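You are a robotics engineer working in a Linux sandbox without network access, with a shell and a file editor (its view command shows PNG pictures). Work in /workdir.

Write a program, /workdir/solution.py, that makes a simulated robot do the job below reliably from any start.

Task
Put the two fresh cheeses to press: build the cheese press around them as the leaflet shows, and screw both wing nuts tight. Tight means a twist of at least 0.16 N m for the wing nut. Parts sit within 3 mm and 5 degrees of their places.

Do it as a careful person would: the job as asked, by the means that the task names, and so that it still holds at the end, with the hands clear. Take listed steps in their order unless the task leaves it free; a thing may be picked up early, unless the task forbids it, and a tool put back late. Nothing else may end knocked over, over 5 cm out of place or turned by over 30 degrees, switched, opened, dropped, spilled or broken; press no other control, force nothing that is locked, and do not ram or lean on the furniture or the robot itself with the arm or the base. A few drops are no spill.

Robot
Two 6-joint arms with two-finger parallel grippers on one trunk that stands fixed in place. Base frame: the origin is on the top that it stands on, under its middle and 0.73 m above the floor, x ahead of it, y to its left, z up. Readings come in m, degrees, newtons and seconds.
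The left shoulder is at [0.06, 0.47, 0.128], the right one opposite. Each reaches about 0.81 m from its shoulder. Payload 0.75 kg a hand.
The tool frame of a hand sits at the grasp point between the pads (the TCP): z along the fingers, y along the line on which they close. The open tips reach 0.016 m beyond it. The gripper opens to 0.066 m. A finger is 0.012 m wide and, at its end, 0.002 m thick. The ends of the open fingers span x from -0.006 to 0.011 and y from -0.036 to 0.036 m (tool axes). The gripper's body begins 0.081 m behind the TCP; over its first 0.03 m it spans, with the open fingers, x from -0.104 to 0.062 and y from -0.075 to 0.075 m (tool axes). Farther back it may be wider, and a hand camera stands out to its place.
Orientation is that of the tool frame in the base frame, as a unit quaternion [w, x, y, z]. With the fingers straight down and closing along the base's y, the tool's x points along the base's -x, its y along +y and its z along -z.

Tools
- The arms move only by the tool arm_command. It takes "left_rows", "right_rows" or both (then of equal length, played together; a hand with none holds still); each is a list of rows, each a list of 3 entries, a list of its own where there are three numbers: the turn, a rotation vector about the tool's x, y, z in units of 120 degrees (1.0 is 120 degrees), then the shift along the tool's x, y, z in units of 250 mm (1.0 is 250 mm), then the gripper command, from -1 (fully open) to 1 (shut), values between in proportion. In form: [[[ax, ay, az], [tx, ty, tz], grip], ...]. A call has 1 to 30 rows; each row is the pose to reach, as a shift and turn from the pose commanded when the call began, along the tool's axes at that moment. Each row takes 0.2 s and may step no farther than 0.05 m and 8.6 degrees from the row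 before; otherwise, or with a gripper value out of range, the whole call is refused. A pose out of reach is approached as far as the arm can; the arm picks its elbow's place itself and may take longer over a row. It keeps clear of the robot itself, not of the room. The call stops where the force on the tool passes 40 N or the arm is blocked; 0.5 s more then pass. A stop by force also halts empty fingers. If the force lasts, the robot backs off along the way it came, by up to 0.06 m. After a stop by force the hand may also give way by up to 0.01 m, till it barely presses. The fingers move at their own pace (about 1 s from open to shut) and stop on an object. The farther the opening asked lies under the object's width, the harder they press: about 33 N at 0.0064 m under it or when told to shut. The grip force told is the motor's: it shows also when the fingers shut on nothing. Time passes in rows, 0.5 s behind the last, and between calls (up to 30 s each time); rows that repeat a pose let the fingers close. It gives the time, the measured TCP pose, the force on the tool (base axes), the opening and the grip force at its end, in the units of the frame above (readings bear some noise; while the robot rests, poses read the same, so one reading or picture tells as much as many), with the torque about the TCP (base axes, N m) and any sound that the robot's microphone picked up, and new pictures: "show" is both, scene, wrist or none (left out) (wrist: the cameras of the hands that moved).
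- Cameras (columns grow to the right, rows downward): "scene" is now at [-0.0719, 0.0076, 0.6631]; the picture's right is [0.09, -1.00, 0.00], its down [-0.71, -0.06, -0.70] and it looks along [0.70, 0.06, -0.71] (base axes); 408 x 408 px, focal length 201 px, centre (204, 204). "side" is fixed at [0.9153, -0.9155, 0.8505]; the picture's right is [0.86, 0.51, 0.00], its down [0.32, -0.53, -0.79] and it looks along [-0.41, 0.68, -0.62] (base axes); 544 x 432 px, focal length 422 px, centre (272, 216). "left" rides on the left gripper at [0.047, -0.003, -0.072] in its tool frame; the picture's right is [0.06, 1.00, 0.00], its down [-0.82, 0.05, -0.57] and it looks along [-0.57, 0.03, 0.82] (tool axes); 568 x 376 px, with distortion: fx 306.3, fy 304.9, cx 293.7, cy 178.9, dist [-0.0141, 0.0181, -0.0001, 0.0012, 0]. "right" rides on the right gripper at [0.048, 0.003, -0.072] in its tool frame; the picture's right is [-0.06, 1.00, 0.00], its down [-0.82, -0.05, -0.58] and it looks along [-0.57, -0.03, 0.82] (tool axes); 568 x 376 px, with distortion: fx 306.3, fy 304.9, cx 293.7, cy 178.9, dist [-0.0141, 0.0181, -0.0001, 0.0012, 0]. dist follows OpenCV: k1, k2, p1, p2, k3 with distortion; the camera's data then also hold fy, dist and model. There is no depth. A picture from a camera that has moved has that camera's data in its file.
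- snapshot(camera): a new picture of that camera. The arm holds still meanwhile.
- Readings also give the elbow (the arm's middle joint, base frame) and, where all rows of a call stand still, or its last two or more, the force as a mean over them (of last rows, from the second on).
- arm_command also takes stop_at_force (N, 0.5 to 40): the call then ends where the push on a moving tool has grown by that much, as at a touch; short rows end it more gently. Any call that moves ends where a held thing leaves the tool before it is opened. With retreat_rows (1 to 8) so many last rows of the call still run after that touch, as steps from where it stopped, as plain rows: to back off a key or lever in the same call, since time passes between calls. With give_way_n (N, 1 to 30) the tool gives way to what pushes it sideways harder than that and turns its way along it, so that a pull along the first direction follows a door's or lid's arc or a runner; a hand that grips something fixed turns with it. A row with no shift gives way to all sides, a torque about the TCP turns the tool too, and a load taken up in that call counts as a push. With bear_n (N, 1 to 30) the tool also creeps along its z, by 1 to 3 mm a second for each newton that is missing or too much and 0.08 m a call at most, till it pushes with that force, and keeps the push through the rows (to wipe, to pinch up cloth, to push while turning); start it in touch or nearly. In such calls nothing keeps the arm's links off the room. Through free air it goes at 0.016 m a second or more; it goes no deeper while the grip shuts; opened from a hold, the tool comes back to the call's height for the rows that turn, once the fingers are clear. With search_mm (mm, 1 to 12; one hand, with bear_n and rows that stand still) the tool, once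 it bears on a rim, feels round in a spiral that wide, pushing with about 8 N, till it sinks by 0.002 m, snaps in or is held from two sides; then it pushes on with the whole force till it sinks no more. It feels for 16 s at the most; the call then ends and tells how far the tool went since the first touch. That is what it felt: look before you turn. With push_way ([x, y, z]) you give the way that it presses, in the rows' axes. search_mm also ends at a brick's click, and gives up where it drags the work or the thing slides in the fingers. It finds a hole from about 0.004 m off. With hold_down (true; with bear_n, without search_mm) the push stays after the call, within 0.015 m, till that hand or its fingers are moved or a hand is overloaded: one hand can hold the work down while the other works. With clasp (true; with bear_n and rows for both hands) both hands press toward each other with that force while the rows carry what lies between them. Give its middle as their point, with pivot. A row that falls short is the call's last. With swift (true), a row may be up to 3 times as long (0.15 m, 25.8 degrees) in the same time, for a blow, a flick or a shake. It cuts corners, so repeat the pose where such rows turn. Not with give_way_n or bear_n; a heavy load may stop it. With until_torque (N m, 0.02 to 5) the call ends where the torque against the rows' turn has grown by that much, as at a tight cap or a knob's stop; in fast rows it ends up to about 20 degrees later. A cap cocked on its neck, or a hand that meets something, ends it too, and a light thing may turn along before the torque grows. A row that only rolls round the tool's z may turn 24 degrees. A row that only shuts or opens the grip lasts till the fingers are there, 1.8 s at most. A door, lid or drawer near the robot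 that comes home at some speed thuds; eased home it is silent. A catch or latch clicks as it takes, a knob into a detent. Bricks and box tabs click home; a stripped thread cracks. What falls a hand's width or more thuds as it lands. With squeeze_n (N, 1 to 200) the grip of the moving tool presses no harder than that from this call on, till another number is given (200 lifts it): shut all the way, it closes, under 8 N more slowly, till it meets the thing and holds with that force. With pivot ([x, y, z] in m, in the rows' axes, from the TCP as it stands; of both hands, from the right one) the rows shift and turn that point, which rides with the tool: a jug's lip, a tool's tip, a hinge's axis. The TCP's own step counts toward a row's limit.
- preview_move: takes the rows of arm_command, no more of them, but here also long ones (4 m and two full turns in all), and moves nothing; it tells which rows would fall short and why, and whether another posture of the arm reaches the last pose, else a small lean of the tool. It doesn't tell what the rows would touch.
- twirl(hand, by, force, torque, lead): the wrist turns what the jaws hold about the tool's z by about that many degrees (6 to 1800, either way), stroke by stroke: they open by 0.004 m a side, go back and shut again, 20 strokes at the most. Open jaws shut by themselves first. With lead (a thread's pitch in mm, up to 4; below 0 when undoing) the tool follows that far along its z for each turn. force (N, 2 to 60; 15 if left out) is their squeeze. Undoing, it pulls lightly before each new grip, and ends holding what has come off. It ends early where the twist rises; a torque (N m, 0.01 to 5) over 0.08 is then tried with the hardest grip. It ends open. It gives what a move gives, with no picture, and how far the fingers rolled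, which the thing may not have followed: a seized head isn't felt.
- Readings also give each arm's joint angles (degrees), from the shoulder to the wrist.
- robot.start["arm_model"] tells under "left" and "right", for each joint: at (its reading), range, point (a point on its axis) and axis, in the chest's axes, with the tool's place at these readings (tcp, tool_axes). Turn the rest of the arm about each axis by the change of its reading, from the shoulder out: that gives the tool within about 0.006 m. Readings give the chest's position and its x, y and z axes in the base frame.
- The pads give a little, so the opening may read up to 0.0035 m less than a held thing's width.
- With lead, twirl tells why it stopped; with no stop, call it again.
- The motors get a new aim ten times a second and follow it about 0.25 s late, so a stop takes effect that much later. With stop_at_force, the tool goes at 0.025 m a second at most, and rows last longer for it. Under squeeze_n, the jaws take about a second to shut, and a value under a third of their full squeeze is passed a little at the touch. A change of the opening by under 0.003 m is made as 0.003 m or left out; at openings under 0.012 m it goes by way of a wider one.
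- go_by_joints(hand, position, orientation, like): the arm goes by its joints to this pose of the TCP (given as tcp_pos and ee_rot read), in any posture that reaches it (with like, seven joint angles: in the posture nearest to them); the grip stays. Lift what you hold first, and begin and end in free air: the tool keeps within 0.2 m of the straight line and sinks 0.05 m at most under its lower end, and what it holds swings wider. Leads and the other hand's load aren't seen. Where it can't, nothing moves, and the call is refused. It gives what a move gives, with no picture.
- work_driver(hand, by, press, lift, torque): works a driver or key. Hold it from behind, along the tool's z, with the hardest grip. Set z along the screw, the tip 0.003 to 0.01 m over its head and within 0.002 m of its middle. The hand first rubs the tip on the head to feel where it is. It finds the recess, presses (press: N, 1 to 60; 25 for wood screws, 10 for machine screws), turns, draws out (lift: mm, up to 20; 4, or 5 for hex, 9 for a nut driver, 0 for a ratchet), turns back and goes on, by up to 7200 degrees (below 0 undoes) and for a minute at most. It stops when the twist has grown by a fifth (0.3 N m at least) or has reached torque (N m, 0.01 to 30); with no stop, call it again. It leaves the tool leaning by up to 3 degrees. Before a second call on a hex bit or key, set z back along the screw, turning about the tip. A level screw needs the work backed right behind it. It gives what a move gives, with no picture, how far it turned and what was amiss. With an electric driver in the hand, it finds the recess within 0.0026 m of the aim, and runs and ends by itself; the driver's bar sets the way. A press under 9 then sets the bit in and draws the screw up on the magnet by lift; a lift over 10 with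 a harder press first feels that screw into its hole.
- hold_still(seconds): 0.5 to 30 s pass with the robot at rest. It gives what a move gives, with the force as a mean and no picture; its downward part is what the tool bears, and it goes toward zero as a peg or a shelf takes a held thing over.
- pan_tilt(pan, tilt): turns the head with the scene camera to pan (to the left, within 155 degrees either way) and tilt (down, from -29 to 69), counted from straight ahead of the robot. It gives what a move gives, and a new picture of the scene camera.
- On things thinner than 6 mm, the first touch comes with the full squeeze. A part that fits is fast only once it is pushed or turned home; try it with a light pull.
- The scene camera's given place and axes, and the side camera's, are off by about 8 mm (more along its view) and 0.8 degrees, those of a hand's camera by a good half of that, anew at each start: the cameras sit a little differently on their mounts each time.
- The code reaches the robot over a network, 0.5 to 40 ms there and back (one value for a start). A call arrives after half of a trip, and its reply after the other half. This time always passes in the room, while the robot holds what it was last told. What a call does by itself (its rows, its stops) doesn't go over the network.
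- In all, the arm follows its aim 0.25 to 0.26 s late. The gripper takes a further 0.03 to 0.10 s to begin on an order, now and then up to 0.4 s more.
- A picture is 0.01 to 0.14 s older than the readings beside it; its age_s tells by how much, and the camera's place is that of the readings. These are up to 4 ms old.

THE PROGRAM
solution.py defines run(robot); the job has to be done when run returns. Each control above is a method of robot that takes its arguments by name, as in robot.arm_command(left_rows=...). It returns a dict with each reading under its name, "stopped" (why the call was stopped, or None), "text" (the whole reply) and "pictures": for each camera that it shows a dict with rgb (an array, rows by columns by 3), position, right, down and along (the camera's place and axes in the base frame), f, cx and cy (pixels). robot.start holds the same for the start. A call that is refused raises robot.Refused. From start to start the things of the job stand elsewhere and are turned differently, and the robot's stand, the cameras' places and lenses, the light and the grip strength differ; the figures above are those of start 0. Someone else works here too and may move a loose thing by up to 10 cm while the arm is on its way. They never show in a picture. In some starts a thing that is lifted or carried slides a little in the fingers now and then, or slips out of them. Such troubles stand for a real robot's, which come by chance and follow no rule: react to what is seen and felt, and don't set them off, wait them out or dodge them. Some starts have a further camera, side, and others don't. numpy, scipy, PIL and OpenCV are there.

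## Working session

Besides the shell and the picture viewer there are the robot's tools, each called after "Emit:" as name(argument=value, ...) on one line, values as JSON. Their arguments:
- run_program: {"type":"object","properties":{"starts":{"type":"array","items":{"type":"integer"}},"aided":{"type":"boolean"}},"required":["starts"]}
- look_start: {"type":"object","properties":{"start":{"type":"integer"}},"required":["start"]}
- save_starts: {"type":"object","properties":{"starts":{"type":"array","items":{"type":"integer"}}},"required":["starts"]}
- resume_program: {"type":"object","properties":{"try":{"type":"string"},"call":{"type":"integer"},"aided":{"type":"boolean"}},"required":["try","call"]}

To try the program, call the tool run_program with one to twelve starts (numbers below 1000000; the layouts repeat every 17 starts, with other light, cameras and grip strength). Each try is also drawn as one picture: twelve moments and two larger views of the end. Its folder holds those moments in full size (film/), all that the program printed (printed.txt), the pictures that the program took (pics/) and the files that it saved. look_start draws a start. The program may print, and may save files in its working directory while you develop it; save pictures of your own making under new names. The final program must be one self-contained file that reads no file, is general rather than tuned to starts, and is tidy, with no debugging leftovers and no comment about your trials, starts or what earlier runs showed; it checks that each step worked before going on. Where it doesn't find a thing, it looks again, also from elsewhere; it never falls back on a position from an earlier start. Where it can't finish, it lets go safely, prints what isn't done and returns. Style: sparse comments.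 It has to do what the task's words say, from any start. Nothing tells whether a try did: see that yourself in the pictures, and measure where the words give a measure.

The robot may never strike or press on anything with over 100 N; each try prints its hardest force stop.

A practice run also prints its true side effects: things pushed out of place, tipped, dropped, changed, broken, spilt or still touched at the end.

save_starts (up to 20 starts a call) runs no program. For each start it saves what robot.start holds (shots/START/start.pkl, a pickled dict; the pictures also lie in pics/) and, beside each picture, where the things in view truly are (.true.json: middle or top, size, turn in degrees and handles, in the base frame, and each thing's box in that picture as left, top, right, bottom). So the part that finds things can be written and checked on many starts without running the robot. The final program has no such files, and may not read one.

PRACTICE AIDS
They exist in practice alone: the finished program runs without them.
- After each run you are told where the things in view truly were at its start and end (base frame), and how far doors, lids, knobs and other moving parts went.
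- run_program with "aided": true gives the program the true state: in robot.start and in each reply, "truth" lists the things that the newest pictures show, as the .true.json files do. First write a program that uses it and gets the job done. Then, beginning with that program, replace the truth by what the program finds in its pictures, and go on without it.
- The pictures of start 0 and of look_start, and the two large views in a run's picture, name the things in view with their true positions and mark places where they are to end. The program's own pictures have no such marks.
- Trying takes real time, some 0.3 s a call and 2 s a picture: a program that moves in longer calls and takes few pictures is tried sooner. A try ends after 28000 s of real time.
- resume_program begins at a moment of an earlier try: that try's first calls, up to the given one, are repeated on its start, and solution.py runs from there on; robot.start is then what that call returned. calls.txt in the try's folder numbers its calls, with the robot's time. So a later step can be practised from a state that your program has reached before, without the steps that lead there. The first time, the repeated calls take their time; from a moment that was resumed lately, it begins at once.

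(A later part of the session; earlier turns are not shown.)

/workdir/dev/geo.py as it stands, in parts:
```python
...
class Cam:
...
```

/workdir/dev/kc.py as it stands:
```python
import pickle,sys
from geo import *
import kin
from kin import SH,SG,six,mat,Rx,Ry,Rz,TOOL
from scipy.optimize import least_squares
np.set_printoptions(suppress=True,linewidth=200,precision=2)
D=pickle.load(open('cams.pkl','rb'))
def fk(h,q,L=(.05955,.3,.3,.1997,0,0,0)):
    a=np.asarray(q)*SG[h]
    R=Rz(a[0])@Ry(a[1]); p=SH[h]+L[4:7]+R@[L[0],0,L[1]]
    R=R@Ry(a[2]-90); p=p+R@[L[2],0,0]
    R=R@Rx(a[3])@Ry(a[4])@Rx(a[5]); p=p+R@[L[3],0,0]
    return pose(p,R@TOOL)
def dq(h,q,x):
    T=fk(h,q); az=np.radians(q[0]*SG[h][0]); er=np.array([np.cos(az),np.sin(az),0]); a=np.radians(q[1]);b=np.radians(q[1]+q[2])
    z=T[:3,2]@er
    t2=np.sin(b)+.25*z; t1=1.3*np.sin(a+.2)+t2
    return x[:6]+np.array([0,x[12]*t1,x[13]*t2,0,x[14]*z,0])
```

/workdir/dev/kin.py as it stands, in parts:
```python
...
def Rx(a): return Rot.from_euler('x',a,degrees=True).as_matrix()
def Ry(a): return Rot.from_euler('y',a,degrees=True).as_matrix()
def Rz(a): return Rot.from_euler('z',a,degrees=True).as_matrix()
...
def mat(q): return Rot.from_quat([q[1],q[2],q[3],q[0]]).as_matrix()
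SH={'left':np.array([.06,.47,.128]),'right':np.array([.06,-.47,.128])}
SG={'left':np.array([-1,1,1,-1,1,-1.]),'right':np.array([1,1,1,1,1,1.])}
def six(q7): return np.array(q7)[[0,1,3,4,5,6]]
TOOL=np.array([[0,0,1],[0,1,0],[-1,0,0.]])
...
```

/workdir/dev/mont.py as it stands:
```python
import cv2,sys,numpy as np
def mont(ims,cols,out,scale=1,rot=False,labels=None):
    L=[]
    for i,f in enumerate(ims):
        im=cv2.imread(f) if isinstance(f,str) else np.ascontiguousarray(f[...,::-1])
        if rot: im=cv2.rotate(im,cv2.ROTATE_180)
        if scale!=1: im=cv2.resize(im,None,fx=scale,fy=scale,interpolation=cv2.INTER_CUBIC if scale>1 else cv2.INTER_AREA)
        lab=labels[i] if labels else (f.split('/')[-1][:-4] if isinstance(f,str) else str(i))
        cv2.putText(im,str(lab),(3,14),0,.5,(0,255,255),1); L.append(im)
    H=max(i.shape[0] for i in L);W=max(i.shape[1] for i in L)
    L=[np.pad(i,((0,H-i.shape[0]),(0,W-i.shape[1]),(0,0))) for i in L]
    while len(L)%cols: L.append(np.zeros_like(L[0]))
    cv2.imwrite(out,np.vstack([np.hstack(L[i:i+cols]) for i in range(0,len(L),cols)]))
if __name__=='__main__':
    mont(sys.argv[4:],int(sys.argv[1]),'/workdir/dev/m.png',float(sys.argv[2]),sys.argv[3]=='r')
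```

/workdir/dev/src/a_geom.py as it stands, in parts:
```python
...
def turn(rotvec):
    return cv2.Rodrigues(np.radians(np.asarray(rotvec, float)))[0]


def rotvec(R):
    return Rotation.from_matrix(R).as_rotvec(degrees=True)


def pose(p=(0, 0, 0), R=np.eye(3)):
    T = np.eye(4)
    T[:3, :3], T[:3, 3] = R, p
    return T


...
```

View /workdir/dev/m.png

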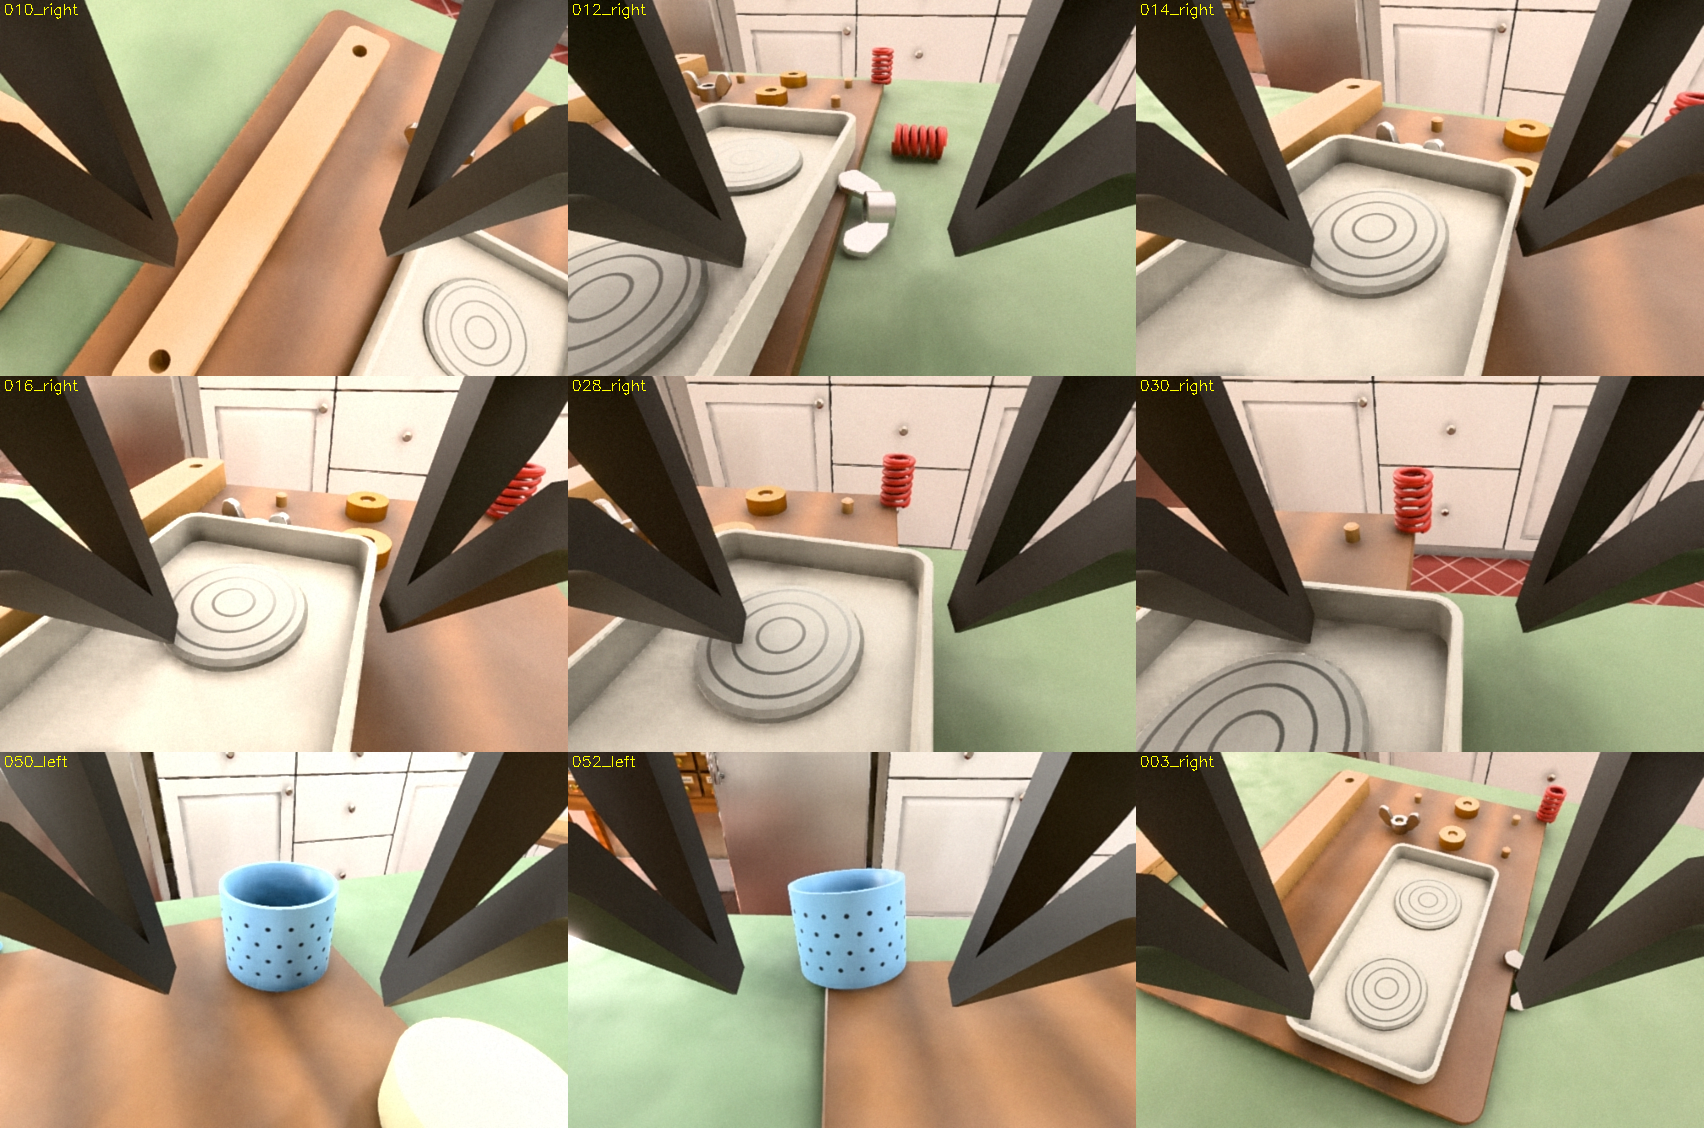

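```bash
cd /workdir/dev; cat > t10.py <<'E'
from kc import *
for s in (7,8,11):
    log=pickle.load(open(f'../runs/007_start{s}/log.pkl','rb'))
    for h in ('left','right'):
        A=[];B=[];E=[]
        for l in log:
            r=l['r']
            if h in r['pictures'] and h+'_joint angles' in r:
                q=six(r[h+'_joint angles']); F=fk(h,q); T=pose(r[h+'_tcp_pos'],mat(r[h+'_ee_rot'])); C=Cam(r['pictures'][h]).T0
                A.append((F,T,C))
        def sd(i,j):
            Ms=[inv(a[i])@a[j] for a in A]; M=np.mean(Ms,0); U,_,V=np.linalg.svd(M[:3,:3]); M[:3,:3]=U@V
            dp=np.array([(a[j][:3,3]-(a[i]@M)[:3,3])*1e3 for a in A]); dr=np.array([rotvec(a[j][:3,:3]@(a[i]@M)[:3,:3].T) for a in A])
            return dp.std(0),dr.std(0)
        print(s,h,len(A),'fk-tcp',*sd(0,1),'fk-cam',*sd(0,2),'tcp-cam',*sd(1,2))
r=log[5]['r']; print(r['text']); print({k:v for k,v in r.items() if k not in('text','pictures','truth')})
for l in log[5:12]:
    for k,p in l['r']['pictures'].items(): print(k,{a:b for a,b in p.items() if a!='rgb'})
print([ (l['r']['right_tcp_pos'],l['r']['right_joint angles'],l['r']['right_force']) for l in log[2:8] if 'right_tcp_pos' in l['r']])
print([ (l['r']['left_tcp_pos'],l['r']['left_joint angles'],l['r']['left_force']) for l in log[2:8] if 'right_tcp_pos' in l['r']])
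E
python t10.py
```

```text
7 left 37 fk-tcp [0.19 0.23 0.29] [0.05 0.06 0.06] fk-cam [0.22 0.26 0.29] [0.05 0.05 0.04] tcp-cam [0.19 0.2  0.17] [0.05 0.05 0.04]
7 right 37 fk-tcp [0.23 0.22 0.33] [0.06 0.06 0.06] fk-cam [0.29 0.27 0.3 ] [0.04 0.05 0.04] tcp-cam [0.26 0.22 0.18] [0.05 0.05 0.05]
8 left 37 fk-tcp [0.21 0.21 0.33] [0.06 0.06 0.06] fk-cam [0.23 0.23 0.32] [0.04 0.05 0.04] tcp-cam [0.18 0.23 0.17] [0.04 0.04 0.04]
8 right 37 fk-tcp [0.27 0.23 0.3 ] [0.05 0.07 0.06] fk-cam [0.35 0.35 0.33] [0.04 0.05 0.04] tcp-cam [0.28 0.33 0.18] [0.04 0.04 0.05]
11 left 37 fk-tcp [0.27 0.22 0.39] [0.06 0.07 0.06] fk-cam [0.27 0.23 0.41] [0.05 0.06 0.04] tcp-cam [0.22 0.22 0.16] [0.05 0.05 0.05]
11 right 37 fk-tcp [0.21 0.24 0.3 ] [0.05 0.06 0.06] fk-cam [0.21 0.27 0.31] [0.03 0.05 0.04] tcp-cam [0.18 0.2  0.16] [0.04 0.04 0.04]
time: 14.0
left_tcp_pos: [0.4001, 0.4494, 0.2026]
left_ee_rot: [-0.012, 0.0, 1.0, 0.001]
left_force: [0.8, -1.0, 1.2]
left_moment: [-0.04, 0.02, 0.01]
left_grip_width: 0.066
left_finger_force: 0.2
left_joint angles: [3.4, -2.4, 0.0, 97.8, 0.0, 86.1, 3.4]
left_elbow: [0.107, 0.4672, 0.43]
right_tcp_pos: [0.3352, -0.0839, 0.217]
right_ee_rot: [-0.004, -0.172, 0.977, 0.123]
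right_force: [-1.5, -1.8, -1.2]
right_moment: [0.02, 0.01, 0.01]
right_grip_width: 0.066
right_finger_force: 0.1
right_joint angles: [49.9, 16.5, 0.0, 71.2, 11.2, 83.6, 29.5]
right_elbow: [0.1521, -0.3609, 0.3988]
right joints allow a turn about the tool's z of: [140.0, -200.0]
chest position: [-0.0, -0.0001, 0.1279]
chest axes: [[1.0, 0.0, 0.0], [0.0, 1.0, 0.0], [0.0, 0.0, 1.0]]
head pan, tilt: [-1.1, 45.1]
{'stopped': None, 'time': 14.0, 'left_tcp_pos': [0.4001, 0.4494, 0.2026], 'left_ee_rot': [-0.012, 0.0, 1.0, 0.001], 'left_force': [0.8, -1.0, 1.2], 'left_moment': [-0.04, 0.02, 0.01], 'left_grip_width': 0.066, 'left_finger_force': 0.2, 'left_joint angles': [3.4, -2.4, 0.0, 97.8, 0.0, 86.1, 3.4], 'left_elbow': [0.107, 0.4672, 0.43], 'right_tcp_pos': [0.3352, -0.0839, 0.217], 'right_ee_rot': [-0.004, -0.172, 0.977, 0.123], 'right_force': [-1.5, -1.8, -1.2], 'right_moment': [0.02, 0.01, 0.01], 'right_grip_width': 0.066, 'right_finger_force': 0.1, 'right_joint angles': [49.9, 16.5, 0.0, 71.2, 11.2, 83.6, 29.5], 'right_elbow': [0.1521, -0.3609, 0.3988], "right joints allow a turn about the tool's z of": [140.0, -200.0], 'chest position': [-0.0, -0.0001, 0.1279], 'chest axes': [[1.0, 0.0, 0.0], [0.0, 1.0, 0.0], [0.0, 0.0, 1.0]], 'head pan, tilt': [-1.1, 45.1]}
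right {'position': array([ 0.27, -0.07,  0.29]), 'right': array([0.11, 0.98, 0.14]), 'down': array([ 0.86, -0.17,  0.48]), 'along': array([ 0.49,  0.07, -0.87]), 'f': 306.3, 'cx': 293.7, 'cy': 178.9, 'fy': 304.9, 'dist': array([-0.01,  0.02, -0.  ,  0.  ,  0.  ]), 'model': 'radial', 'age_s': 0.106}
right {'position': array([ 0.28, -0.07,  0.35]), 'right': array([-0.19,  0.98,  0.09]), 'down': array([0.88, 0.13, 0.46]), 'along': array([ 0.44,  0.17, -0.88]), 'f': 306.3, 'cx': 293.7, 'cy': 178.9, 'fy': 304.9, 'dist': array([-0.01,  0.02, -0.  ,  0.  ,  0.  ]), 'model': 'radial', 'age_s': 0.086}
right {'position': array([0.36, 0.  , 0.36]), 'right': array([ 0.29, -0.93,  0.23]), 'down': array([-0.91, -0.35, -0.23]), 'along': array([ 0.29, -0.14, -0.94]), 'f': 306.3, 'cx': 293.7, 'cy': 178.9, 'fy': 304.9, 'dist': array([-0.01,  0.02, -0.  ,  0.  ,  0.  ]), 'model': 'radial', 'age_s': 0.099}
[([0.4011, -0.4511, 0.2017], [3.1, -2.0, 0.0, 97.4, 0.1, 86.3, 3.2], [2.5, -0.1, -0.2]), ([0.4365, -0.3001, 0.2458], [16.8, -11.0, 0.0, 106.8, 20.3, 51.2, -133.1], [2.2, 0.7, 1.6]), ([0.437, -0.2814, 0.2597], [18.8, -12.4, 0.0, 108.1, 23.5, 45.8, -153.8], [1.3, 0.4, 0.5]), ([0.3352, -0.0839, 0.217], [49.9, 16.5, 0.0, 71.2, 11.2, 83.6, 29.5], [-1.5, -1.8, -1.2]), ([0.3103, -0.0633, 0.209], [54.5, 20.9, 0.0, 65.5, 9.3, 89.4, 57.3], [-1.5, -3.1, -1.1]), ([0.3123, -0.0611, 0.2726], [54.6, 32.8, 0.0, 33.3, 10.0, 115.7, 43.9], [-2.6, -3.6, -2.7])]
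[([0.4007, 0.4491, 0.2024], [3.5, -2.3, 0.0, 97.7, 0.1, 86.1, 3.5], [0.6, -0.7, 0.4]), ([0.4003, 0.4492, 0.2025], [3.5, -2.4, 0.0, 97.7, 0.0, 86.1, 3.5], [0.3, 0.7, -0.1]), ([0.4003, 0.4492, 0.2025], [3.5, -2.4, 0.0, 97.7, 0.0, 86.1, 3.4], [1.3, 0.0, 0.6]), ([0.4001, 0.4494, 0.2026], [3.4, -2.4, 0.0, 97.8, 0.0, 86.1, 3.4], [0.8, -1.0, 1.2]), ([0.4001, 0.4494, 0.2026], [3.4, -2.4, 0.0, 97.8, 0.0, 86.1, 3.4], [0.4, 0.2, 0.3]), ([0.4, 0.4495, 0.2027], [3.4, -2.4, 0.0, 97.8, 0.0, 86.1, 3.4], [0.9, -0.3, 0.7])]
```

```bash
cd /workdir/dev; cat > t11.py <<'E'
from kc import *
out=pickle.load(open('cams2.pkl','rb'))
def fk2(h,q,e):
    a=np.asarray(q)*SG[h]
    def E(i): return pose(e[6*i:6*i+3]*1e-3,turn(e[6*i+3:6*i+6]))
    T=pose(SH[h])@E(0)@pose(R=Rz(a[0]))@E(1)@pose(R=Ry(a[1]))@pose([.05955,0,.3])@E(2)@pose(R=Ry(a[2]-90))@pose([.3,0,0])@E(3)@pose(R=Rx(a[3]))@E(4)@pose(R=Ry(a[4]))@E(5)@pose(R=Rx(a[5]))@pose([.1997,0,0],TOOL)
    return T
modes={'base':[], 'gain':list(range(36,42)),'gain5':[40],'sh':[0,1,2],'shtilt':[3,4],'len':[14,18],'len3':[30],'twist':[9,15,17,23,29,35,34],'lat':[6,13,20,25,26,31,32],'flexroll':[42,43,44]}
for h,x0,C in out:
    M=np.mean([inv(fk(h,c['q']))@c['T0'] for c in C],0); U,_,V=np.linalg.svd(M[:3,:3]); M[:3,:3]=U@V
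    Ls=[np.linalg.inv(np.linalg.cholesky(np.linalg.inv(c['H'])*.5+np.diag([.1]*3+[.003]*3))) for c in C]; Es=[inv(fk(h,c['q']))@c['T0'] for c in C]
    print(h,len(C),x0)
    for mode,idx in modes.items():
        def res(x,raw=False):
            o=[]; e=np.zeros(45); e[idx]=x[15:]
            for c,L,E in zip(C,Ls,Es):
                q=c['q']; F=fk(h,q)
                d=dq(h,q,x)+e[36:42]*q/100
                if mode=='flexroll':
                    a=q*SG[h]; ax=(Rz(a[0])@Ry(a[1]+a[2]-90))[:,0]; d[3]+=e[42]*np.cross(F[:3,2],Z)@ax*SG[h][3]; d[5]+=e[43]*F[2,1]*SG[h][5]
                T=fk2(h,q+d,e)@E@pose(x[6:9]*1e-3,turn(x[9:12])); r=inv(c['T'])@T; r=np.r_[r[:3,3]*1e3,rotvec(r[:3,:3])]
                o.append(r if raw else L@r)
            return np.array(o) if raw else np.r_[np.concatenate(o),x/np.array([3]*6+[8]*3+[1]*3+[1]*3+[3]*len(idx))]
        s=least_squares(res,np.r_[x0[:15],np.zeros(len(idx))],loss='soft_l1',max_nfev=8); r=res(s.x,True); at=r[:,:3]+np.cross(np.radians(r[:,3:]),[0,0,300])
        print('   ',mode,round(s.cost),at.std(0),s.x[15:])
E
time python t11.py
```

```text
left 36 [ 0.65 -1.63  0.88 -0.97 -1.87  0.05  1.19 -2.02  1.9   0.58 -0.14 -0.19  0.59  0.22 -0.01]
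    base 312 [1.22 0.74 1.08] []
    gain 285 [0.95 0.74 0.95] [ 0.55  0.02  0.26 -0.19  0.24  0.03]
    gain5 312 [1.22 0.72 1.08] [0.16]
    sh 121 [0.59 0.69 0.68] [-6.39 -2.11 -1.03]
    shtilt 214 [1.16 0.85 0.73] [ 0.19 -0.49]
    len 289 [1.   0.68 1.07] [-1.47 -1.63]
    len3 312 [1.22 0.74 1.08] [0.4]
    twist 270 [1.18 0.85 1.22] [ 0.16 -0.08  0.16  0.29 -0.05 -0.   -0.92]
    lat 195 [0.88 0.73 1.04] [-1.01 -3.17 -3.89 -0.56  0.46 -0.56 -2.22]
    flexroll 307 [1.09 0.71 1.06] [-0.19  0.01  0.  ]
right 36 [ 0.06 -0.59  0.61 -0.2  -0.07 -1.33  2.92  2.22  1.17  0.36 -0.39 -0.2   0.17 -0.34  0.14]
    base 177 [0.97 0.97 0.52] []
    gain 133 [0.56 0.56 0.5 ] [ 0.41  0.03 -0.16 -0.49  0.    0.01]
    gain5 175 [0.95 0.92 0.53] [0.27]
    sh 86 [0.26 0.37 0.57] [-1.74 -2.34 -1.61]
    shtilt 152 [0.77 0.77 0.5 ] [-0.29  0.47]
    len 137 [0.78 0.88 0.46] [-2.14 -1.3 ]
    len3 177 [0.97 0.97 0.52] [0.9]
    twist 158 [0.8  0.82 0.57] [ 0.11 -0.21  0.27  0.13  0.06  0.02 -0.07]
    lat 115 [0.55 0.83 0.58] [-3.35 -1.78 -1.61 -0.12  1.   -0.12 -0.58]
    flexroll 159 [0.78 1.03 0.55] [-0.36  0.16  0.  ]
left 36 [ 0.16 -1.59  1.18  0.47 -1.62  0.22  0.7  -0.96  2.43  0.45 -0.17 -0.2   0.44 -0.02  0.03]
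    base 328 [1.57 1.44 0.84] []
    gain 236 [0.78 0.71 0.84] [ 0.8   0.98 -0.26 -0.64 -0.47  0.08]
    gain5 326 [1.53 1.38 0.9 ] [0.45]
    sh 46 [0.2  0.17 0.37] [-6.07  1.14 -1.43]
    shtilt 318 [1.51 1.34 0.86] [0.21 0.23]
    len 199 [1.11 0.93 0.66] [-3.89 -3.56]
    len3 328 [1.57 1.44 0.84] [0.53]
    twist 320 [1.52 1.51 0.84] [-0.14  0.08 -0.07  0.2  -0.22  0.07 -0.81]
    lat 166 [0.94 0.96 0.63] [-4.49 -0.53 -4.38 -0.26  3.05 -0.26 -2.56]
    flexroll 289 [1.35 1.31 0.83] [-0.49  0.07  0.  ]
right 36 [ 1.13  0.76 -0.82 -3.49  0.22 -1.14 -0.74  2.98  9.79 -0.09 -0.19 -0.31 -0.1   0.25  0.1 ]
    base 178 [0.71 0.7  0.9 ] []
    gain 159 [0.58 0.56 0.87] [-0.33 -0.37 -0.22 -0.11  0.21 -0.02]
    gain5 177 [0.74 0.73 0.89] [0.26]
    sh 126 [0.54 0.45 0.79] [ 0.59  2.97 -1.97]
    shtilt 100 [0.78 0.55 0.45] [-0.39  0.  ]
    len 168 [0.66 0.69 0.85] [1.03 0.2 ]
    len3 178 [0.71 0.7  0.9 ] [0.53]
    twist 146 [0.58 0.54 0.93] [-0.09  0.14 -0.13 -0.22  0.01 -0.03  0.15]
    lat 129 [0.41 0.55 0.84] [ 2.95  2.   -1.1   0.2  -0.24  0.2  -0.64]
    flexroll 173 [0.72 0.71 0.9 ] [-0.12  0.07  0.  ]
left 35 [-0.17 -0.36  0.34  0.43 -0.09  1.63  0.49 -1.34 17.8   0.1   0.22  0.02  0.06 -0.18  0.14]
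    base 137 [0.67 0.53 0.49] []
    gain 115 [0.47 0.36 0.48] [ 0.07  1.31 -0.08 -0.32 -0.11  0.04]
    gain5 137 [0.67 0.52 0.49] [0.02]
    sh 73 [0.29 0.31 0.39] [ 0.29  1.1  -2.8 ]
    shtilt 100 [0.49 0.44 0.42] [0.02 0.34]
    len 100 [0.46 0.46 0.38] [-1.34 -0.96]
    len3 137 [0.67 0.53 0.49] [0.59]
    twist 125 [0.58 0.6  0.56] [-0.2   0.07 -0.18  0.01 -0.09  0.07 -0.09]
    lat 76 [0.29 0.38 0.38] [-2.08  0.82 -2.42  0.07  0.77  0.07 -0.06]
    flexroll 121 [0.51 0.44 0.5 ] [-0.25  0.09  0.  ]
right 36 [ 1.04 -1.48  1.46 -1.84 -1.92  0.24  4.9   5.14 -1.99  0.59  0.14  0.18  0.43 -0.64  0.21]
    base 381 [1.9  1.24 1.09] []
    gain 300 [0.95 0.8  1.01] [ 0.96  1.48  0.24 -0.58 -0.1   0.08]
    gain5 380 [1.88 1.2  1.11] [0.35]
    sh 57 [0.28 0.18 0.3 ] [-7.43  0.62 -2.5 ]
    shtilt 372 [1.98 1.29 1.09] [-0.17 -0.05]
    len 279 [1.37 1.02 1.01] [-4.56 -1.91]
    len3 381 [1.9  1.24 1.09] [-1.4]
    twist 368 [1.88 1.27 1.11] [ 0.01 -0.06  0.14 -0.24  0.12 -0.08 -0.98]
    lat 233 [1.73 0.88 0.74] [-5.05  1.78 -4.98  0.3   3.05  0.3  -0.89]
    flexroll 349 [1.73 1.01 1.08] [-0.42  0.1   0.  ]
real	1m23.211s
user	1m23.252s
sys	0m0.056s
```

```bash
cd /workdir/dev; sed -i "s/^modes=.*/modes={'sh+tilt':[0,1,2,3,4],'+gain':[0,1,2,3,4]+list(range(36,42)),'+len':[0,1,2,3,4,14,18],'+flexroll':[0,1,2,3,4,42,43]}/; s/if mode=='flexroll'/if 'flexroll' in mode/; s/s.x\[15:\])/s.x if mode=='sh+tilt' else s.x[20:])/" t11.py; time python t11.py
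```

```text
left 36 [ 0.65 -1.63  0.88 -0.97 -1.87  0.05  1.19 -2.02  1.9   0.58 -0.14 -0.19  0.59  0.22 -0.01]
    sh+tilt 51 [0.21 0.18 0.44] [ 0.22  0.02 -0.02 -0.76 -1.52 -0.07  1.17 -1.62  0.76  0.49 -0.16  0.02  0.09  0.14 -0.09 -4.63 -1.14 -2.59  0.11 -0.41]
    +gain 56 [0.27 0.26 0.41] [ 0.09 -0.28  0.22 -0.05  0.12  0.01]
    +len 50 [0.2  0.17 0.44] [-0.05 -0.26]
    +flexroll 50 [0.21 0.18 0.43] [0.05 0.01]
right 36 [ 0.06 -0.59  0.61 -0.2  -0.07 -1.33  2.92  2.22  1.17  0.36 -0.39 -0.2   0.17 -0.34  0.14]
    sh+tilt 74 [0.23 0.31 0.56] [ 0.11  0.05 -0.51 -0.26  0.09 -1.01  2.72  2.22  0.09  0.33 -0.2  -0.4  -0.04 -0.03  0.05 -2.09 -1.93 -1.29 -0.12  0.26]
    +gain 71 [0.23 0.33 0.59] [-0.05 -0.45  0.07 -0.14  0.06  0.02]
    +len 73 [0.23 0.29 0.55] [ 0.35 -0.41]
    +flexroll 71 [0.22 0.33 0.58] [-0.12  0.08]
left 36 [ 0.16 -1.59  1.18  0.47 -1.62  0.22  0.7  -0.96  2.43  0.45 -0.17 -0.2   0.44 -0.02  0.03]
    sh+tilt 42 [0.19 0.17 0.35] [-0.12 -0.02 -0.41  0.51 -1.22  0.1   1.11 -0.57  2.46  0.36 -0.21 -0.19 -0.01  0.12 -0.03 -6.04  1.11 -1.45  0.07  0.07]
    +gain 48 [0.21 0.18 0.37] [ 0.11 -0.6   0.02 -0.07  0.01  0.01]
    +len 42 [0.2  0.17 0.35] [ 0.01 -0.27]
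    +flexroll 42 [0.2  0.17 0.35] [-0.    0.01]
right 36 [ 1.13  0.76 -0.82 -3.49  0.22 -1.14 -0.74  2.98  9.79 -0.09 -0.19 -0.31 -0.1   0.25  0.1 ]
    sh+tilt 39 [0.2  0.14 0.32] [ 1.01 -0.13 -0.14 -3.29  0.33 -1.03 -0.84  3.32  8.32 -0.13 -0.12 -0.49 -0.03  0.04 -0.06  1.57  2.44 -2.41 -0.4   0.03]
    +gain 36 [0.21 0.13 0.3 ] [-0.06 -0.2  -0.11  0.14 -0.2  -0.02]
    +len 38 [0.2  0.14 0.31] [-0.07 -0.53]
    +flexroll 38 [0.2  0.15 0.31] [0.07 0.01]
left 35 [-0.17 -0.36  0.34  0.43 -0.09  1.63  0.49 -1.34 17.8   0.1   0.22  0.02  0.06 -0.18  0.14]
    sh+tilt 51 [0.21 0.26 0.34] [-0.1  -0.36 -0.35  0.31  0.09  1.72  0.64 -1.14 16.45  0.03  0.15 -0.    0.02  0.12 -0.   -0.35  0.52 -2.45  0.02  0.27]
    +gain 46 [0.23 0.24 0.32] [-0.15  0.16 -0.09  0.1  -0.22 -0.01]
    +len 46 [0.18 0.23 0.31] [ 0.17 -1.06]
    +flexroll 50 [0.21 0.26 0.34] [ 0.1  -0.01]
right 36 [ 1.04 -1.48  1.46 -1.84 -1.92  0.24  4.9   5.14 -1.99  0.59  0.14  0.18  0.43 -0.64  0.21]
    sh+tilt 55 [0.28 0.19 0.29] [ 0.51  0.05 -0.31 -1.76 -1.62 -0.13  4.37  4.9  -3.29  0.46  0.03  0.02  0.   -0.2   0.01 -7.56  0.72 -2.4  -0.04  0.08]
    +gain 54 [0.26 0.2  0.27] [ 0.03  0.24  0.02  0.07 -0.17 -0.  ]
    +len 53 [0.27 0.2  0.26] [ 0.05 -0.74]
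    +flexroll 56 [0.3  0.22 0.32] [ 0.02 -0.03]
real	0m48.003s
user	0m48.075s
sys	0m0.042s
```

```bash
cd /workdir; ls runs/006_start7/pics/*.png | xargs -n1 basename | tr '\n' ' '; cut -c1-150 runs/006_start7/printed.txt | head -40; P=runs/006_start7/pics; python dev/mont.py 3 1 n $(ls $P/*.png | grep -v 000_ | head -12)
```

```text
000_left.png 000_right.png 000_scene.png 000_side.png 005_right.png 007_right.png 009_right.png 011_right.png 014_right.png 016_right.png 017_left.png 019_right.png 020_left.png 060_left.png 061_left.png 062_left.png 062_scene.png 063_left.png 063_scene.png 064_left.png 064_scene.png 1  l t 1.4 p [0.4203 0.2489 0.1885] err [  0.3  -1.1 -11.5] [0.9 1.3 0.1] F [2.6, -2.7, 0.2] M [0.01, -0.01, 0.03] w 0.066 0.1 q [31.6  6.9 89.3 -0.2 
2  r t 3.8 p [ 0.4203 -0.1987  0.228 ] err [  0.3   1.3 -12. ] [-0.8  1.7  0.4] F [1.6, 0.6, 0.6] M [-0.02, 0.06, 0.01] w 0.066 0.0 q [ 18.4   1.2 104
3  l t 5.2 p [0.4494 0.1835 0.1905] err [-0.6  3.5 -9.5] [1.1 1.2 0.8] F [-3.7, 2.9, -0.6] M [-0.05, 0.01, 0.03] w 0.066 0.1 q [ 36.4  27.1  58.7  -0.
5  l t 6.5 p [0.4502 0.1825 0.1909] err [ 0.2  2.5 -9.1] [ 0.7  1.2 -0.5] F [-0.9, 1.7, -0.6] M [0.03, 0.03, -0.05] w 0.066 0.1 q [36.4 27.3 58.2  0.1
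7  l t 7.8 p [0.4507 0.1818 0.191 ] err [ 0.7  1.8 -9. ] [ 0.7  1.  -0.3] F [0.0, 0.0, 1.5] M [0.0, 0.01, -0.02] w 0.066 0.0 q [36.4 27.3 58.2  0.  95
9  l t 9.2 p [0.4503 0.1815 0.1909] err [ 0.3  1.5 -9.1] [ 0.7  1.  -0.4] F [0.2, -0.6, -0.3] M [0.01, 0.02, 0.02] w 0.066 0.1 q [36.4 27.3 58.2  0.1 
11  l t 10.4 p [0.4506 0.1813 0.1909] err [ 0.6  1.3 -9.1] [ 0.6  1.  -0.5] F [-0.4, 0.6, -0.6] M [0.02, -0.03, -0.04] w 0.066 0.1 q [ 36.4  27.3  58.
13  l t 13.2 p [0.4512 0.1812 0.1905] err [ 1.2  1.2 -9.5] [0.6 0.8 0. ] F [1.2, -0.6, 1.1] M [0.01, 0.02, -0.03] w 0.0 24.0 q [ 36.4  27.3  58.2   0.
16  l t 15.1 p [0.4515 0.1811 0.1904] err [ 1.5  1.1 -9.6] [0.6 0.7 0.7] F [1.8, -0.4, 1.3] M [-0.01, 0.03, 0.02] w 0.0 23.6 q [36.4 27.3 58.3  0.  95
18  l t 17.6 p [0.4499 0.1821 0.1904] err [-0.1  2.1 -9.6] [0.9 1.1 0.6] F [-1.6, 0.7, -0.8] M [0.02, 0.03, 0.03] w 0.033 0.1 q [36.5 27.4 58.2  0.  9
19  l t 19.9 p [0.4499 0.182  0.1903] err [-0.1  2.  -9.7] [0.9 1.1 0.5] F [-1.6, 1.7, -0.8] M [-0.02, -0.05, 0.06] w 0.066 0.1 q [36.5 27.4 58.2  0. 
20  l t 21.1 p [0.4498 0.2488 0.1358] err [ -0.2  -1.2 -14.2] [1.  1.8 0.2] F [2.8, -1.3, -0.2] M [0.0, 0.0, 0.06] w 0.066 0.0 q [29.6 20.4 79.8  0.  
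21 fine0 l t 21.8 p [0.4496 0.2491 0.1357] err [ -2.4  -0.9 -14.3] [1.  1.8 0.1] F [0.8, -1.3, 0.0] M [-0.01, 0.02, 0.02] w 0.066 0.0 q [29.5 20.3 79.
22 fine0 l t 22.5 p [0.4494 0.2494 0.1362] err [ -4.6  -0.6 -13.8] [1.  1.8 0.1] F [-0.6, 0.3, -1.3] M [-0.01, -0.06, 0.01] w 0.066 0.0 q [29.5 20.3 7
23 fine0 l t 23.2 p [0.4512 0.2499 0.1386] err [ -4.8  -0.1 -11.4] [0.9 1.6 0.1] F [-2.4, 1.7, -2.0] M [0.0, -0.04, 0.03] w 0.066 0.0 q [29.3 20.3 79.
24 fine0 l t 24.0 p [0.4531 0.2501 0.1404] err [-4.9  0.1 -9.6] [0.8 1.4 0.1] F [-2.2, 0.4, -1.3] M [0.0, -0.02, 0.01] w 0.066 0.0 q [29.2 20.3 79.   
25 fine0 l t 24.7 p [0.4549 0.2501 0.1407] err [-5.1  0.1 -9.3] [0.7 1.3 0.1] F [-2.8, 0.7, -0.5] M [-0.02, 0.0, 0.03] w 0.066 0.1 q [29.1 20.6 78.6  
26 fine0 l t 25.4 p [0.455  0.2501 0.1407] err [-3.   0.1 -9.3] [0.7 1.3 0.1] F [-1.3, 0.0, -0.8] M [0.01, 0.0, 0.02] w 0.066 0.1 q [29.1 20.6 78.5  0
27 fine0 l t 26.1 p [0.4553 0.25   0.1407] err [-0.7  0.  -9.3] [0.7 1.3 0.1] F [1.4, -1.5, 0.3] M [-0.01, -0.01, 0.0] w 0.066 0.0 q [29.1 20.6 78.6  
28 fine0 l t 26.8 p [0.4544 0.2506 0.1387] err [  0.4   0.6 -11.3] [0.8 1.4 0.1] F [2.3, -0.3, 1.4] M [0.01, 0.03, 0.01] w 0.066 0.0 q [29.1 20.6 79. 
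29 fine0 l t 27.6 p [0.4526 0.2515 0.1359] err [  0.6   1.5 -14.1] [1.  1.7 0.2] F [3.1, -2.5, 0.5] M [-0.01, 0.02, 0.03] w 0.066 0.0 q [29.1 20.5 79.
30 fine0 l t 28.3 p [0.451  0.2522 0.1354] err [  1.    2.2 -14.6] [1.  1.8 0.1] F [3.4, -1.4, -0.2] M [0.03, 0.02, 0.0] w 0.066 0.1 q [29.1 20.2 80.1
31 fine1 l t 29.0 p [0.45   0.2528 0.1359] err [  0.    0.8 -14.1] [1.  1.7 0.1] F [2.7, -0.5, 0.5] M [0.02, 0.03, -0.01] w 0.066 0.1 q [29.1 20.  80.
32 fine1 l t 29.7 p [0.4491 0.2533 0.1362] err [ -0.9  -0.7 -13.8] [0.9 1.7 0.1] F [3.9, -1.8, 0.4] M [-0.02, 0.02, 0.04] w 0.066 0.0 q [29.1 19.7 80.
33 fine1 l t 30.4 p [0.4483 0.2539 0.1362] err [ -1.7  -2.1 -13.8] [1.  1.7 0.1] F [2.4, -2.0, -0.3] M [0.01, 0.02, 0.03] w 0.066 0.1 q [29.1 19.5 81.
34 fine1 l t 31.1 p [0.4482 0.2556 0.1366] err [ -1.8  -2.4 -13.4] [1.  1.7 0.2] F [2.0, -1.3, -0.3] M [-0.01, 0.01, 0.02] w 0.066 0.1 q [28.9 19.4 81
35 fine1 l t 31.9 p [0.4484 0.2572 0.1364] err [ -1.6  -2.8 -13.6] [0.9 1.7 0.1] F [2.2, -2.7, 0.6] M [0.03, -0.01, 0.04] w 0.066 0.0 q [28.7 19.2 81.
36 fine1 l t 32.6 p [0.4484 0.2577 0.136 ] err [ -1.6  -0.3 -14. ] [0.9 1.7 0.1] F [1.9, -1.6, 1.1] M [0.01, -0.03, 0.06] w 0.066 0.1 q [28.6 19.2 81.
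37 fine1 l t 33.3 p [0.4482 0.2579 0.1361] err [ -1.8   1.9 -13.9] [1.  1.8 0.1] F [1.2, -0.9, -0.1] M [-0.04, -0.06, 0.0] w 0.066 0.1 q [28.6 19.2 81
38 fine1 l t 34.0 p [0.4479 0.258  0.1363] err [ -2.1   4.  -13.7] [1.  1.9 0.1] F [-1.0, 0.0, -0.2] M [-0.02, -0.05, -0.05] w 0.066 0.1 q [28.6 19.1 
39 fine1 l t 34.7 p [0.4472 0.2568 0.1373] err [ -2.8   4.8 -12.7] [1.  1.9 0.1] F [-0.5, 0.9, -1.2] M [-0.02, -0.02, 0.0] w 0.066 0.0 q [28.8 19.1 81
40 fine1 l t 35.4 p [0.4473 0.254  0.1393] err [ -2.7   4.  -10.7] [0.9 1.6 0.1] F [-2.5, 1.7, -1.1] M [0.04, -0.01, -0.05] w 0.066 0.1 q [29.1 19.1 8
41 fine2 l t 36.1 p [0.4473 0.2537 0.1401] err [ -2.7   3.7 -11.9] [0.9 1.6 0.1] F [-1.9, 0.3, -0.9] M [0.01, -0.02, -0.01] w 0.066 0.1 q [29.2 19.1 8
42 fine2 l t 36.9 p [0.4472 0.2535 0.1424] err [ -2.8   3.5 -11.6] [0.9 1.7 0.1] F [-2.3, 1.2, 0.0] M [-0.03, -0.03, -0.06] w 0.066 0.0 q [29.2 19.1 8
43 fine2 l t 37.6 p [0.447  0.2536 0.1427] err [ -3.    3.6 -13.3] [1.  1.8 0.1] F [-1.4, 1.4, -1.7] M [-0.02, -0.06, -0.04] w 0.066 0.1 q [29.2 19.1 
44 fine2 l t 38.3 p [0.4476 0.2536 0.1451] err [ -2.4   3.6 -12.9] [1.  1.8 0.1] F [-1.5, 0.6, -1.1] M [0.0, -0.03, -0.01] w 0.066 0.1 q [29.2 19.1 79
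45 fine2 l t 39.0 p [0.4476 0.2535 0.1469] err [ -2.4   3.5 -13.1] [1.  1.8 0.1] F [-0.7, 1.2, -0.5] M [0.03, -0.02, -0.04] w 0.066 0.1 q [29.2 19.1 7
46 fine2 l t 39.7 p [0.4482 0.2531 0.1472] err [ -1.8   3.1 -10.8] [0.9 1.6 0.1] F [0.7, 0.7, -1.2] M [0.02, 0.03, -0.03] w 0.066 0.0 q [29.2 19.1 79.
47 fine2 l t 40.5 p [0.4492 0.2524 0.1471] err [-0.8  2.4 -8.9] [0.7 1.4 0.1] F [-1.0, 0.4, 0.5] M [0.04, 0.05, -0.03] w 0.066 0.1 q [29.2 19.1 79.5  
48 fine2 l t 41.2 p [0.4504 0.2518 0.1471] err [ 0.4  1.8 -6.9] [0.5 1.  0.1] F [0.7, -0.1, 0.5] M [0.04, 0.03, -0.04] w 0.066 0.0 q [29.2 19.1 79.5  
```

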